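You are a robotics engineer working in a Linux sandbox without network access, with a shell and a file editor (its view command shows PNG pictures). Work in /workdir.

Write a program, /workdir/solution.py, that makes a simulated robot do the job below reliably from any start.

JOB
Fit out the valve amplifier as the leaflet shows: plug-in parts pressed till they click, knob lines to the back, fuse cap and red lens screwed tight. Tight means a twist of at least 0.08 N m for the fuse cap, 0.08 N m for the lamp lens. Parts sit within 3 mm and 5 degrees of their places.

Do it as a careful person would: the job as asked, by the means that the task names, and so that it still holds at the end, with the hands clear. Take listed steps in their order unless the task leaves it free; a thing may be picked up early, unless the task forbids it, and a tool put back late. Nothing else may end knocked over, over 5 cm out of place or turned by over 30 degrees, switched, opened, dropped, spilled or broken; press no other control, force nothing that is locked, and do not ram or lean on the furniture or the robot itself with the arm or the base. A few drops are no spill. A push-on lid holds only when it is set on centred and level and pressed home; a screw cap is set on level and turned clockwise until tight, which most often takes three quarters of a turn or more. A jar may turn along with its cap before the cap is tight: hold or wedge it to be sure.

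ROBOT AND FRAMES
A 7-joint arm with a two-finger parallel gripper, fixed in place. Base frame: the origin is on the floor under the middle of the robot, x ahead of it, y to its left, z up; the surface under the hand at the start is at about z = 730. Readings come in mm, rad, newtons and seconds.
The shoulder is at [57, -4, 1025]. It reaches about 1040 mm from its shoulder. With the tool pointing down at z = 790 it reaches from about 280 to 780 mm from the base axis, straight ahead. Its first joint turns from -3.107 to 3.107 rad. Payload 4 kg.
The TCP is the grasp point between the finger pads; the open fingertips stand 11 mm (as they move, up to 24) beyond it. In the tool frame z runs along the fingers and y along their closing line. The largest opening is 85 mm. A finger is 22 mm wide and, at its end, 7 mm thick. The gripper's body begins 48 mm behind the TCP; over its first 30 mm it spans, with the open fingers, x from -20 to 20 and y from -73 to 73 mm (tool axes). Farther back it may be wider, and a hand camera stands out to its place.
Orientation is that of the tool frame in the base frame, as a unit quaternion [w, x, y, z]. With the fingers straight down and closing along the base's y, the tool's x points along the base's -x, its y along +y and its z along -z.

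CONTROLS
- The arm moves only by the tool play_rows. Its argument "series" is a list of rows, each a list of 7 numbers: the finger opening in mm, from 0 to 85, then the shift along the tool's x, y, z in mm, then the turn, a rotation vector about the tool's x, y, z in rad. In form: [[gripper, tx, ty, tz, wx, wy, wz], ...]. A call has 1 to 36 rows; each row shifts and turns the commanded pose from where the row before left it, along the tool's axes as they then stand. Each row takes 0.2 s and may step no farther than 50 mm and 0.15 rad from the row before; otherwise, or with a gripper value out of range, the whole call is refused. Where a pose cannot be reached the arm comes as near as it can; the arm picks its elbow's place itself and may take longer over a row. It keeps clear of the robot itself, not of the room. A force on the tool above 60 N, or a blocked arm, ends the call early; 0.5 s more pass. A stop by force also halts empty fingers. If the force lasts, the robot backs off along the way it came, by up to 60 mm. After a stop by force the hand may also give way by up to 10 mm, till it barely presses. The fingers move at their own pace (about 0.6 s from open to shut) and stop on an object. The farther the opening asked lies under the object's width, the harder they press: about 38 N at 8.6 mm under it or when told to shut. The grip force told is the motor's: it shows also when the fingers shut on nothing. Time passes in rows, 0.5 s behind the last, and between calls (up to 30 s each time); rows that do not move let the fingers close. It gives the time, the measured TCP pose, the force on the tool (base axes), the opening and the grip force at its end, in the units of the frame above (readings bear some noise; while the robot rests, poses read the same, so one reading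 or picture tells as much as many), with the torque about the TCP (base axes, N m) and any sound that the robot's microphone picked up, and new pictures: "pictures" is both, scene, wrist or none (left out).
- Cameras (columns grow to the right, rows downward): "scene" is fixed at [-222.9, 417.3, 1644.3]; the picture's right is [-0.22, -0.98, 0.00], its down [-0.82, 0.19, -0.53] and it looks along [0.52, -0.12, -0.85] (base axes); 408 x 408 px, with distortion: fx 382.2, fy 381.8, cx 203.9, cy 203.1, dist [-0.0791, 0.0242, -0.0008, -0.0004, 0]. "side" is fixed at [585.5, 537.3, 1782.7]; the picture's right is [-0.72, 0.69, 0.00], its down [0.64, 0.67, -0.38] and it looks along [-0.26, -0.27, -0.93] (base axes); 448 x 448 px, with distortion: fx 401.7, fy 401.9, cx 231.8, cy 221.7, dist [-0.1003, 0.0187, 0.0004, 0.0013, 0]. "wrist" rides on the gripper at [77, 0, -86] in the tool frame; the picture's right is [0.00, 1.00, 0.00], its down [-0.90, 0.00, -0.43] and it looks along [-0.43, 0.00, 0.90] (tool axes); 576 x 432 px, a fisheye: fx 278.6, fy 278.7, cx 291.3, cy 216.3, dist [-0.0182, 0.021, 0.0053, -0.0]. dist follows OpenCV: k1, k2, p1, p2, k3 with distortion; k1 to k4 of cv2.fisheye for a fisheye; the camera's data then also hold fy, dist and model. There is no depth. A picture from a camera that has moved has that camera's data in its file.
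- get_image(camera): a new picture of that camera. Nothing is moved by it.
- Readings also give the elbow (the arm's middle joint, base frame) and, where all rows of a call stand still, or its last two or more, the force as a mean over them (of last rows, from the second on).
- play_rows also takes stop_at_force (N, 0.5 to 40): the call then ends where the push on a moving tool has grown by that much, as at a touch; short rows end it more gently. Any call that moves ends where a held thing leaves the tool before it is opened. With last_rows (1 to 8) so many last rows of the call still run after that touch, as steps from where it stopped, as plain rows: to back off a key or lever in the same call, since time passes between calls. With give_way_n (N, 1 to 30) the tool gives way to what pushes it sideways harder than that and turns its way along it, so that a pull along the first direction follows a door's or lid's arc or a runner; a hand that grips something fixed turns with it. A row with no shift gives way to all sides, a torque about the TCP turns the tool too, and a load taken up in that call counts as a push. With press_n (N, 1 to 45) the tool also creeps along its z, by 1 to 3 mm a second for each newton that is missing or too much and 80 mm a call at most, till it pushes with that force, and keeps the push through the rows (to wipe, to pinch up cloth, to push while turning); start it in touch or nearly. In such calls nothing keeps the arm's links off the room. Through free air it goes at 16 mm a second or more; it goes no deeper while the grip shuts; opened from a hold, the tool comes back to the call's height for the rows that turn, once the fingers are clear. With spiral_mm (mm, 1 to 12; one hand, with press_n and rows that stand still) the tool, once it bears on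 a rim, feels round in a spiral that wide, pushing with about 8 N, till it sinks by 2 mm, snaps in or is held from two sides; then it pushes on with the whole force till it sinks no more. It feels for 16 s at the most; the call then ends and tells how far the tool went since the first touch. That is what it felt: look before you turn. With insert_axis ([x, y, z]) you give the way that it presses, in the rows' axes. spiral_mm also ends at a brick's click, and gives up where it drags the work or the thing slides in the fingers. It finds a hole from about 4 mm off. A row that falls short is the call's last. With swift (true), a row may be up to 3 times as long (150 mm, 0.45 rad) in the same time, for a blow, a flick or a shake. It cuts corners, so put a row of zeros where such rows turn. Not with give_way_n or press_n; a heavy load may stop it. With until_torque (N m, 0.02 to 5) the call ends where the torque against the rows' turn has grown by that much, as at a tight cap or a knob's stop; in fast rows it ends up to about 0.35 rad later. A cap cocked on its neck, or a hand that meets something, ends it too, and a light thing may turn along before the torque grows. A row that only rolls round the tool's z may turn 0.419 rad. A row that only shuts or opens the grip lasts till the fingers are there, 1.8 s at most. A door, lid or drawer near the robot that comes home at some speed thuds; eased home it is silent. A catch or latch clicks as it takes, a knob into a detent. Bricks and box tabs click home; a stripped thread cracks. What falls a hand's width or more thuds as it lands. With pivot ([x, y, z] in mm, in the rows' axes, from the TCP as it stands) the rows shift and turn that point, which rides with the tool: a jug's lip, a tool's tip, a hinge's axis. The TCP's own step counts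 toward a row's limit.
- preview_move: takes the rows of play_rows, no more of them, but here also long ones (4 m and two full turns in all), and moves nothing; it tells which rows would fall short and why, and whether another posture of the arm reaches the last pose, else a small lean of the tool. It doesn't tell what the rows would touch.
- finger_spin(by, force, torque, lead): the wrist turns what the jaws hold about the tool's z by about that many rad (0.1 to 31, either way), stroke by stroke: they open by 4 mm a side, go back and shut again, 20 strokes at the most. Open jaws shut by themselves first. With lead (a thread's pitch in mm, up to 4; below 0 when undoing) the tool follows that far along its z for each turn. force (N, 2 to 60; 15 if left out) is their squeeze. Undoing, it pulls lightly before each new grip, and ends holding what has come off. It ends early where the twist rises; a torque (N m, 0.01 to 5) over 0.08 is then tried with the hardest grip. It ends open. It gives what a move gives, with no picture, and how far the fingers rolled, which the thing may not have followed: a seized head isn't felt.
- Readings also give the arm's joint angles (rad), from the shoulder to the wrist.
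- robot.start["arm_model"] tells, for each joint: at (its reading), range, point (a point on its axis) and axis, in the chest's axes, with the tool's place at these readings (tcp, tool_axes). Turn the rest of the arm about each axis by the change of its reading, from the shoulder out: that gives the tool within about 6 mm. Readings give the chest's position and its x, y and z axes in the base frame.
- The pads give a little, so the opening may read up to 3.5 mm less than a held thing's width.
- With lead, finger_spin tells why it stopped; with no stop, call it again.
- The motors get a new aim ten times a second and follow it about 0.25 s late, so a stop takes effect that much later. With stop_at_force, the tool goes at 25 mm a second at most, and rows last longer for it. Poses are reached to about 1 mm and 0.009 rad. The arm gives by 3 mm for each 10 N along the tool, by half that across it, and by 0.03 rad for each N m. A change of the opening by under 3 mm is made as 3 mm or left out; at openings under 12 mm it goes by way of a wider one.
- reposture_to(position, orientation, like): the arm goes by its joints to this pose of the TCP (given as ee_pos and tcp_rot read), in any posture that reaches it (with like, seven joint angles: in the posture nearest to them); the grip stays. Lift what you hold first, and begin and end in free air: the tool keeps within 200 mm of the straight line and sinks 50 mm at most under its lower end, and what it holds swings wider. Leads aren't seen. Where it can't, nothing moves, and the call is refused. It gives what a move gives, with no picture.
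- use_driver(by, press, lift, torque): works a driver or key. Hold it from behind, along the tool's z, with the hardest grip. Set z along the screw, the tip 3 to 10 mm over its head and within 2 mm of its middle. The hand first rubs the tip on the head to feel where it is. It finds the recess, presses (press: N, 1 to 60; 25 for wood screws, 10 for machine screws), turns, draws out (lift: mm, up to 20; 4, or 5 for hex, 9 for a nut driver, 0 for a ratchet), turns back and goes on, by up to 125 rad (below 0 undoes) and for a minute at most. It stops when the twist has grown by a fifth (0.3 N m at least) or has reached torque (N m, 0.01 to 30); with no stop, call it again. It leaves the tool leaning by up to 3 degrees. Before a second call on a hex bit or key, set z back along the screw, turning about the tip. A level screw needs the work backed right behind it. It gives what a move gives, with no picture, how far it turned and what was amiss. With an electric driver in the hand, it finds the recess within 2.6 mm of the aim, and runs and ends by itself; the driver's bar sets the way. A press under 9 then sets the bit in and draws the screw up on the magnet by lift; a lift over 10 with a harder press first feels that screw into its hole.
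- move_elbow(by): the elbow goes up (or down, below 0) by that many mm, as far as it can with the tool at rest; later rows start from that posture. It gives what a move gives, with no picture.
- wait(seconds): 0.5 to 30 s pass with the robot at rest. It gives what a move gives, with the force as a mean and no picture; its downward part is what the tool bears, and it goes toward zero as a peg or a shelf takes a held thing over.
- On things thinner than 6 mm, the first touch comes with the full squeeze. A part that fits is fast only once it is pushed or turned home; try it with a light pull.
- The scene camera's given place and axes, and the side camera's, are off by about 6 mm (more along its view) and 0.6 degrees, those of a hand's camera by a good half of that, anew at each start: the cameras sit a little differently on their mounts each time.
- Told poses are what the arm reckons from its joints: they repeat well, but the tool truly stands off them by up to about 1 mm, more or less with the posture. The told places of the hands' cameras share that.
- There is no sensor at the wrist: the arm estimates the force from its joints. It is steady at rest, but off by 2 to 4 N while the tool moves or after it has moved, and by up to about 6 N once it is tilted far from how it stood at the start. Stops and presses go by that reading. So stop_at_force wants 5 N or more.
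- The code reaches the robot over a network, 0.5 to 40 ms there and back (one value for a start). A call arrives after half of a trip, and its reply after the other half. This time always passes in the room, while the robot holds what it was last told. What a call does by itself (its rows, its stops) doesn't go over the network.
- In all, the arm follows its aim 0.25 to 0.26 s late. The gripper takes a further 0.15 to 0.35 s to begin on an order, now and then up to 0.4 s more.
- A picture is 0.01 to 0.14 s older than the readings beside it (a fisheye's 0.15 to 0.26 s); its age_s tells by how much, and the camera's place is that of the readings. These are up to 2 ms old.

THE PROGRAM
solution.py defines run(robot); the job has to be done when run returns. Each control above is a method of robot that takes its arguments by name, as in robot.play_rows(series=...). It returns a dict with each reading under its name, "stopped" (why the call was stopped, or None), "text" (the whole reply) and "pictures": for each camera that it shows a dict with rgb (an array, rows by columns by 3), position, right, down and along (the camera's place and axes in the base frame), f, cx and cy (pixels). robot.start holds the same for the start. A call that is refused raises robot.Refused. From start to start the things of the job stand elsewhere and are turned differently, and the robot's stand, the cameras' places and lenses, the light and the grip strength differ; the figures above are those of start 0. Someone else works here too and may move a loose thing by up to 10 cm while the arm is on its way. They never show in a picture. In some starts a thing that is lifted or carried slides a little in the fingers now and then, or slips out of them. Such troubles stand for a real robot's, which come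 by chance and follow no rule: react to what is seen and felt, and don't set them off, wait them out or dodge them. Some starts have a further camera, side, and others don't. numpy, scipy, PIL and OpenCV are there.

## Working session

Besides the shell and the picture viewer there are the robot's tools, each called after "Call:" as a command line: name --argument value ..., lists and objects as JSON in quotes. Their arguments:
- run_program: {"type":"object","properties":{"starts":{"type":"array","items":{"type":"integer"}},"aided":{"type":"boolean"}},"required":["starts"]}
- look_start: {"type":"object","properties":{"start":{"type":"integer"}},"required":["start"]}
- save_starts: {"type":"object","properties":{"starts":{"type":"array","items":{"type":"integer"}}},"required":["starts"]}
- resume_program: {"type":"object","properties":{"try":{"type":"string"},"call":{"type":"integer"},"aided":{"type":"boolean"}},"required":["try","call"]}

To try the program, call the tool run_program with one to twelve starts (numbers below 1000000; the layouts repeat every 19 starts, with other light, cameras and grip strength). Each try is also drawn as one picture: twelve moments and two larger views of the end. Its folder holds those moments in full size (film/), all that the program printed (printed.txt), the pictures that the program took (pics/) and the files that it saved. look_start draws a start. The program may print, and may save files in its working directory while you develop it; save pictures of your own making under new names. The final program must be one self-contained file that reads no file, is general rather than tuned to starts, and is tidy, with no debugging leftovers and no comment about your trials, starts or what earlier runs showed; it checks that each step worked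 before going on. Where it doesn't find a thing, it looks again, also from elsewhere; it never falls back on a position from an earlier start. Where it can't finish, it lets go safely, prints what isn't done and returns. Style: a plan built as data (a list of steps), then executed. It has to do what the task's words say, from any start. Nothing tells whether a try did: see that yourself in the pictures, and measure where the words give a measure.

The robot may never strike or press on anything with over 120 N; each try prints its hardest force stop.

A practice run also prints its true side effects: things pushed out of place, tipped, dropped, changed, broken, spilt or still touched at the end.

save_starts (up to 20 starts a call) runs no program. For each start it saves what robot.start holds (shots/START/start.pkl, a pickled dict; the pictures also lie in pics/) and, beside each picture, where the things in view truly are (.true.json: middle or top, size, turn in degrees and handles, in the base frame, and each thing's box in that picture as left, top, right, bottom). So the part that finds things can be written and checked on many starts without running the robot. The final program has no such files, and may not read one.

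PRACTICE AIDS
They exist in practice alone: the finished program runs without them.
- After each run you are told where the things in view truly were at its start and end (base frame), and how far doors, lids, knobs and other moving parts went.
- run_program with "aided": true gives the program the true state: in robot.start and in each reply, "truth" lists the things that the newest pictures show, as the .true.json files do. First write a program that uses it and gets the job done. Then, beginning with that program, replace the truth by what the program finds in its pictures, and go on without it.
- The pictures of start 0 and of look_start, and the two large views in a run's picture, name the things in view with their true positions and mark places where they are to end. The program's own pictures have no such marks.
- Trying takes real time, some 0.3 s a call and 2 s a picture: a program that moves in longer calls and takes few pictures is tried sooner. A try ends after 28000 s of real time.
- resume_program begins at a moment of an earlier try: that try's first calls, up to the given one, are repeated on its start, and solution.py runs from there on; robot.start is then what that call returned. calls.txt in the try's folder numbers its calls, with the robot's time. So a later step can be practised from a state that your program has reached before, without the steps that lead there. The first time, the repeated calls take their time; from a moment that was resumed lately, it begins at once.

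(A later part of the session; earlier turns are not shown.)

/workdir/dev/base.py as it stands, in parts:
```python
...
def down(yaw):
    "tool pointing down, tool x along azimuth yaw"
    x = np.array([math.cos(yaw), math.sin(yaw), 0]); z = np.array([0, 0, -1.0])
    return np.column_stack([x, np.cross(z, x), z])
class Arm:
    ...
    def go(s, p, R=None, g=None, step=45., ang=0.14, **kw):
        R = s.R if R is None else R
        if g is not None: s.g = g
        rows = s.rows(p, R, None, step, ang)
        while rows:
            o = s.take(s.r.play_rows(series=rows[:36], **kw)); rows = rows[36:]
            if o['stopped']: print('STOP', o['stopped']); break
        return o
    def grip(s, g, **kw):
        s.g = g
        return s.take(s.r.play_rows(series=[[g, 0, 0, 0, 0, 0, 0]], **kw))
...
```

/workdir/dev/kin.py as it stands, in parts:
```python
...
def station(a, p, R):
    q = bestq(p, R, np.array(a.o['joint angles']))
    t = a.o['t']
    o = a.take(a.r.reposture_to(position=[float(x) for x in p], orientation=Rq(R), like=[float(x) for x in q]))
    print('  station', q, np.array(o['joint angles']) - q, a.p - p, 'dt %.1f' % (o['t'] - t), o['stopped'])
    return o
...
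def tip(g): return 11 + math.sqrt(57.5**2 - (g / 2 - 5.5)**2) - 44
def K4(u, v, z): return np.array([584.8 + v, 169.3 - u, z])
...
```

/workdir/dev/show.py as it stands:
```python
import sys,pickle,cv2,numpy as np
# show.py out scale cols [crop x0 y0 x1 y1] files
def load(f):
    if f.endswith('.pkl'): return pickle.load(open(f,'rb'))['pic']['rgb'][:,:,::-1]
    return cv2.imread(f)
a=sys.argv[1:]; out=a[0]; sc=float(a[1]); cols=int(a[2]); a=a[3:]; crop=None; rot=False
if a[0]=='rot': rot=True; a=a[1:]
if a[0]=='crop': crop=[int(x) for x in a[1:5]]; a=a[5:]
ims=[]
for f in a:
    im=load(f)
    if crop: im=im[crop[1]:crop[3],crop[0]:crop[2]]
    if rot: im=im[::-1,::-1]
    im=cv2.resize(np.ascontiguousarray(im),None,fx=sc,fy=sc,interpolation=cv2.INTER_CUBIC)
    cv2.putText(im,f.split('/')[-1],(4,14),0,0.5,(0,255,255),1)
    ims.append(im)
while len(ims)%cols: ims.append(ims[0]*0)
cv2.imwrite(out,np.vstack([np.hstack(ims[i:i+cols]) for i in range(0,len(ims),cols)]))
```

View /workdir/v/a.png

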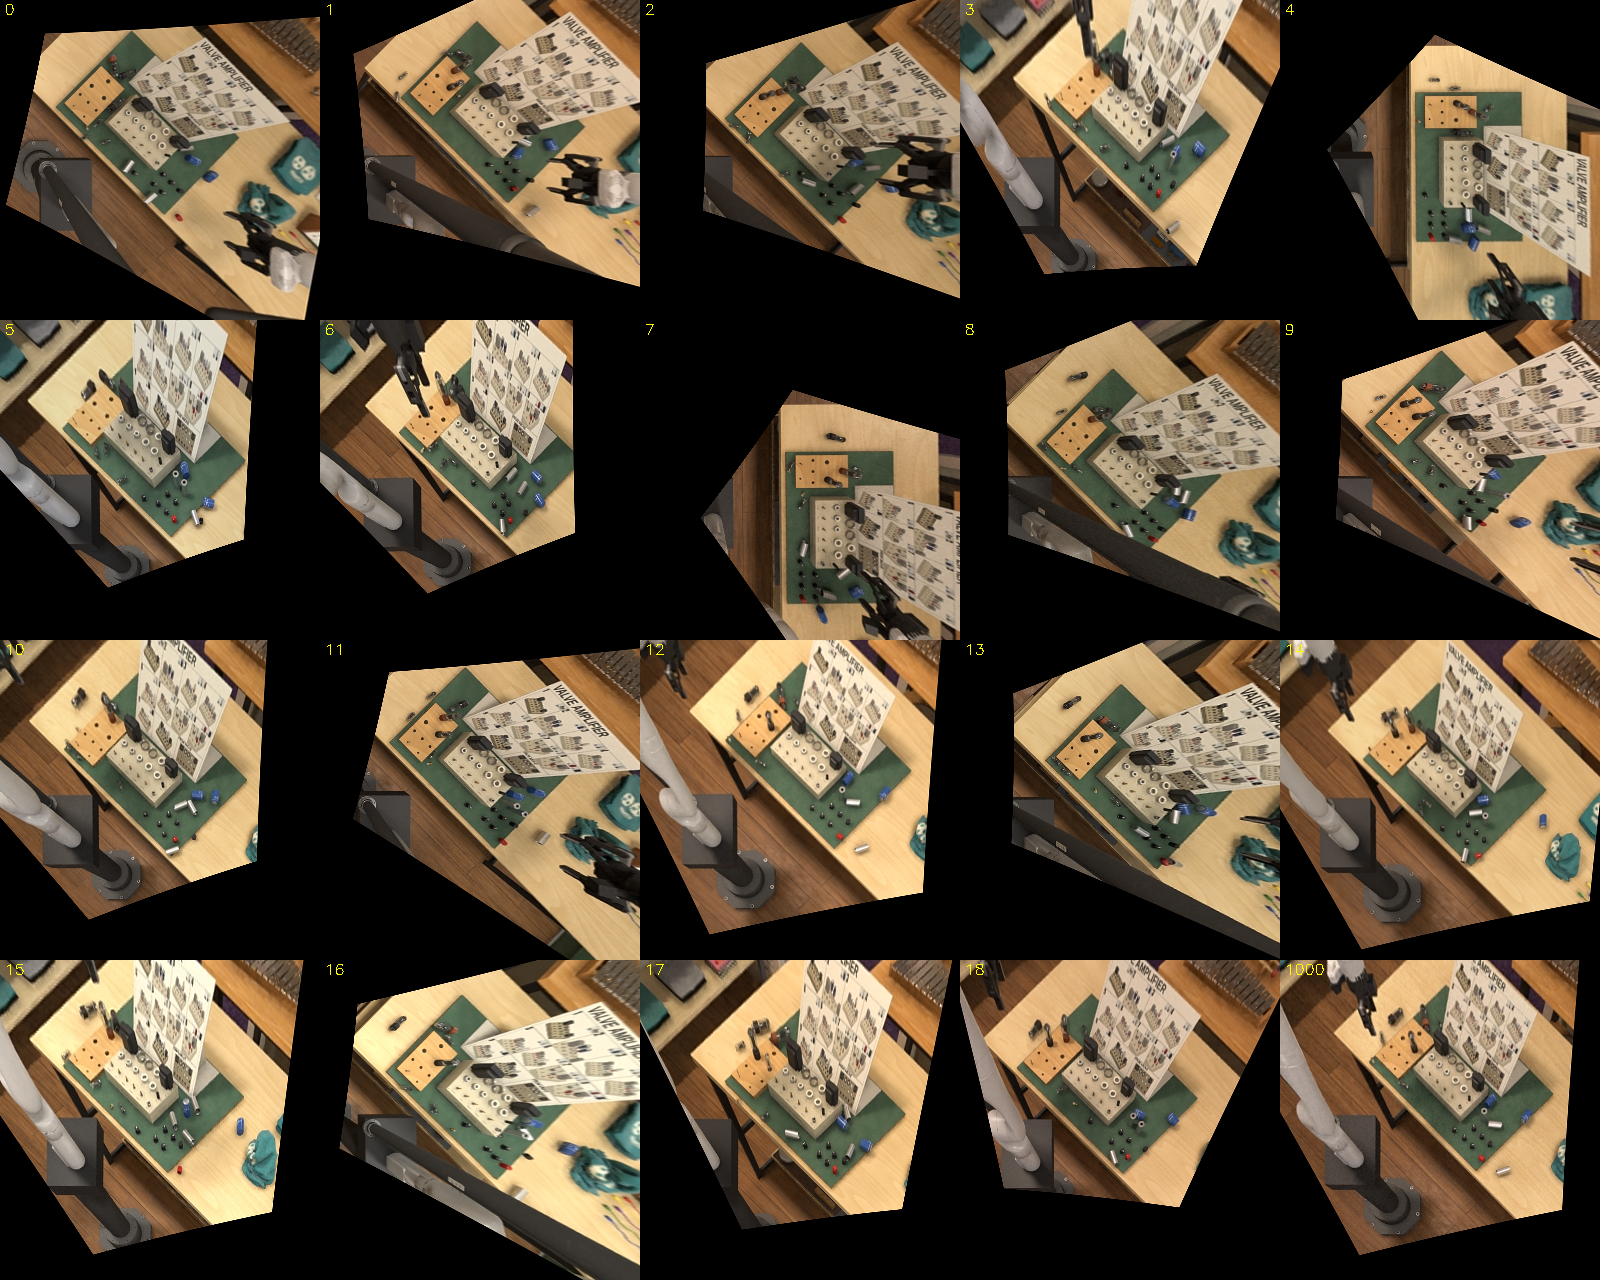

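```bash
cd /workdir; cat > dev/e6.py <<'EOF'
def run(robot):
    a = Arm(robot)
    for yaw, g, ds in ((90, 30, (3, 8, 14, 20, 26, 32, 38, 43, 48)), (0, 30, (5, 25, 38, 48))):
        R = down(math.radians(yaw))
        a.go([a.p[0], a.p[1], 900]); station(a, K4(-40, -160, 900), R); a.grip(g)
        for d in ds:
            v0 = -95 - (g / 2 + 12 + 0.45 * d if yaw else 20)
            p = K4(-40, v0, 793 - d + tip(g))
            a.go(p, R, step=15); a.go(p, R)
            o = a.go(p + [25, 0, 0], R, step=1, stop_at_force=5)
            print('yaw', yaw, 'depth %.1f' % (793 - a.p[2] + tip(g)), 'outer %.1f' % (584.8 - 95 - a.p[0] - (a.o['finger_gap'] / 2 if yaw else 0)), a.o['finger_gap'], a.o['wrist_force'])
            a.go(a.p - [8, 0, 0], R)
EOF
sed -i "s/if o\['stopped'\]: print('STOP', o\['stopped'\]); break/if o['stopped']: break/" dev/base.py; cat dev/base.py dev/kin.py dev/e6.py > solution.py
```

```text
(no output)
```

Call:
run_program --starts '[4]'

```text
start 4: the program ran to its end; ended at 86 s after 58 calls; force stops 0; side effects: none; picture: runs/013_start4/film.png
truly, at the start (base frame, mm): fuse middle [442.0, 495.0, 758.0], turned -90.0 degrees; small valve middle [582.0, 570.0, 740.0], turned 91.0 degrees; valve shield middle [631.0, -50.0, 756.0], turned 2.0 degrees; small valve middle [742.0, 471.0, 752.0], turned -61.0 degrees; valve shield middle [702.0, -130.0, 756.0], turned 69.0 degrees; small valve middle [475.0, 614.0, 741.0], turned -90.0 degrees; valve shield middle [560.0, -181.0, 756.0], turned 76.0 degrees; power valve middle [575.0, 500.0, 790.0], turned -90.0 degrees; power valve middle [602.0, 354.0, 758.0], turned 9.0 degrees; rectifier valve middle [648.0, 458.0, 799.0], turned -90.0 degrees; smoothing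 capacitor middle [628.0, -119.0, 760.0], turned -83.0 degrees; smoothing capacitor middle [656.0, -195.0, 759.0], turned 159.0 degrees; pilot lamp middle [390.0, 409.0, 748.0], turned -108.0 degrees; fuse cap middle [515.0, -170.0, 753.0], turned -90.0 degrees; lamp lens middle [448.0, -170.0, 757.0], turned -90.0 degrees; control knob middle [448.0, -58.0, 751.0], turned -65.0 degrees
truly, at the end (base frame, mm): small valve middle [582.0, 570.0, 740.0], turned 91.0 degrees; valve shield middle [631.0, -50.0, 756.0], turned 2.0 degrees; small valve middle [742.0, 471.0, 752.0], turned -61.0 degrees; valve shield middle [702.0, -130.0, 756.0], turned 69.0 degrees; small valve middle [475.0, 614.0, 741.0], turned -90.0 degrees; valve shield middle [560.0, -181.0, 756.0], turned 76.0 degrees; power valve middle [575.0, 500.0, 790.0], turned -90.0 degrees; power valve middle [602.0, 354.0, 758.0], turned 9.0 degrees; rectifier valve middle [648.0, 458.0, 799.0], turned -90.0 degrees; smoothing capacitor middle [628.0, -119.0, 760.0], turned -83.0 degrees; smoothing capacitor middle [656.0, -195.0, 759.0], turned 159.0 degrees; pilot lamp middle [390.0, 409.0, 748.0], turned -108.0 degrees; fuse cap middle [515.0, -170.0, 753.0], turned -90.0 degrees; lamp lens middle [448.0, -170.0, 757.0], turned -90.0 degrees; control knob middle [448.0, -58.0, 751.0], turned -65.0 degrees; control knob middle [448.0, -114.0, 751.0], turned -130.0 degrees
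  station [ 0.52  0.43 -0.    1.82 -0.    0.89  1.05] [-0.04  0.   -0.05 -0.    0.02  0.   -0.02] [-0.1 -0.4 -0.2] dt 4.8 None
yaw 90 depth 1.1 outer 4.7 30.4 [-1.9, -1.1, 4.5]
yaw 90 depth 7.0 outer 9.0 30.4 [-1.5, -0.4, 2.1]
yaw 90 depth 14.0 outer 12.9 30.1 [-1.8, -1.0, 0.4]
yaw 90 depth 19.8 outer 12.8 30.1 [-1.8, -0.7, -0.2]
yaw 90 depth 26.2 outer 13.0 30.1 [-2.4, 0.7, -0.2]
yaw 90 depth 32.1 outer 13.5 30.1 [-1.2, 0.0, 0.1]
yaw 90 depth 37.7 outer 14.3 30.1 [-1.3, -0.5, 0.5]
yaw 90 depth 41.8 outer 21.2 30.4 [-0.3, -0.3, 0.4]
yaw 90 depth 47.2 outer 30.4 30.1 [-1.4, -1.2, 0.7]
  station [ 0.52  0.43 -0.    1.82 -0.    0.89 -0.52] [ 0.01 -0.    0.02  0.   -0.01 -0.    0.02] [ 0.2 -0.1  0.1] dt 5.2 None
yaw 0 depth 4.5 outer 10.4 30.4 [-1.2, -0.3, 1.2]
yaw 0 depth 24.9 outer 10.5 30.4 [-1.3, -0.8, 1.3]
yaw 0 depth 38.3 outer 10.5 30.4 [0.2, -1.3, 1.8]
yaw 0 depth 48.6 outer 13.0 30.4 [-0.7, -1.0, 0.7]
```

```bash
cd /workdir; python dev/show.py v/a.png 1 2 runs/006_start4/gw{0,1,2,3}.pkl
```

```text
(no output)
```

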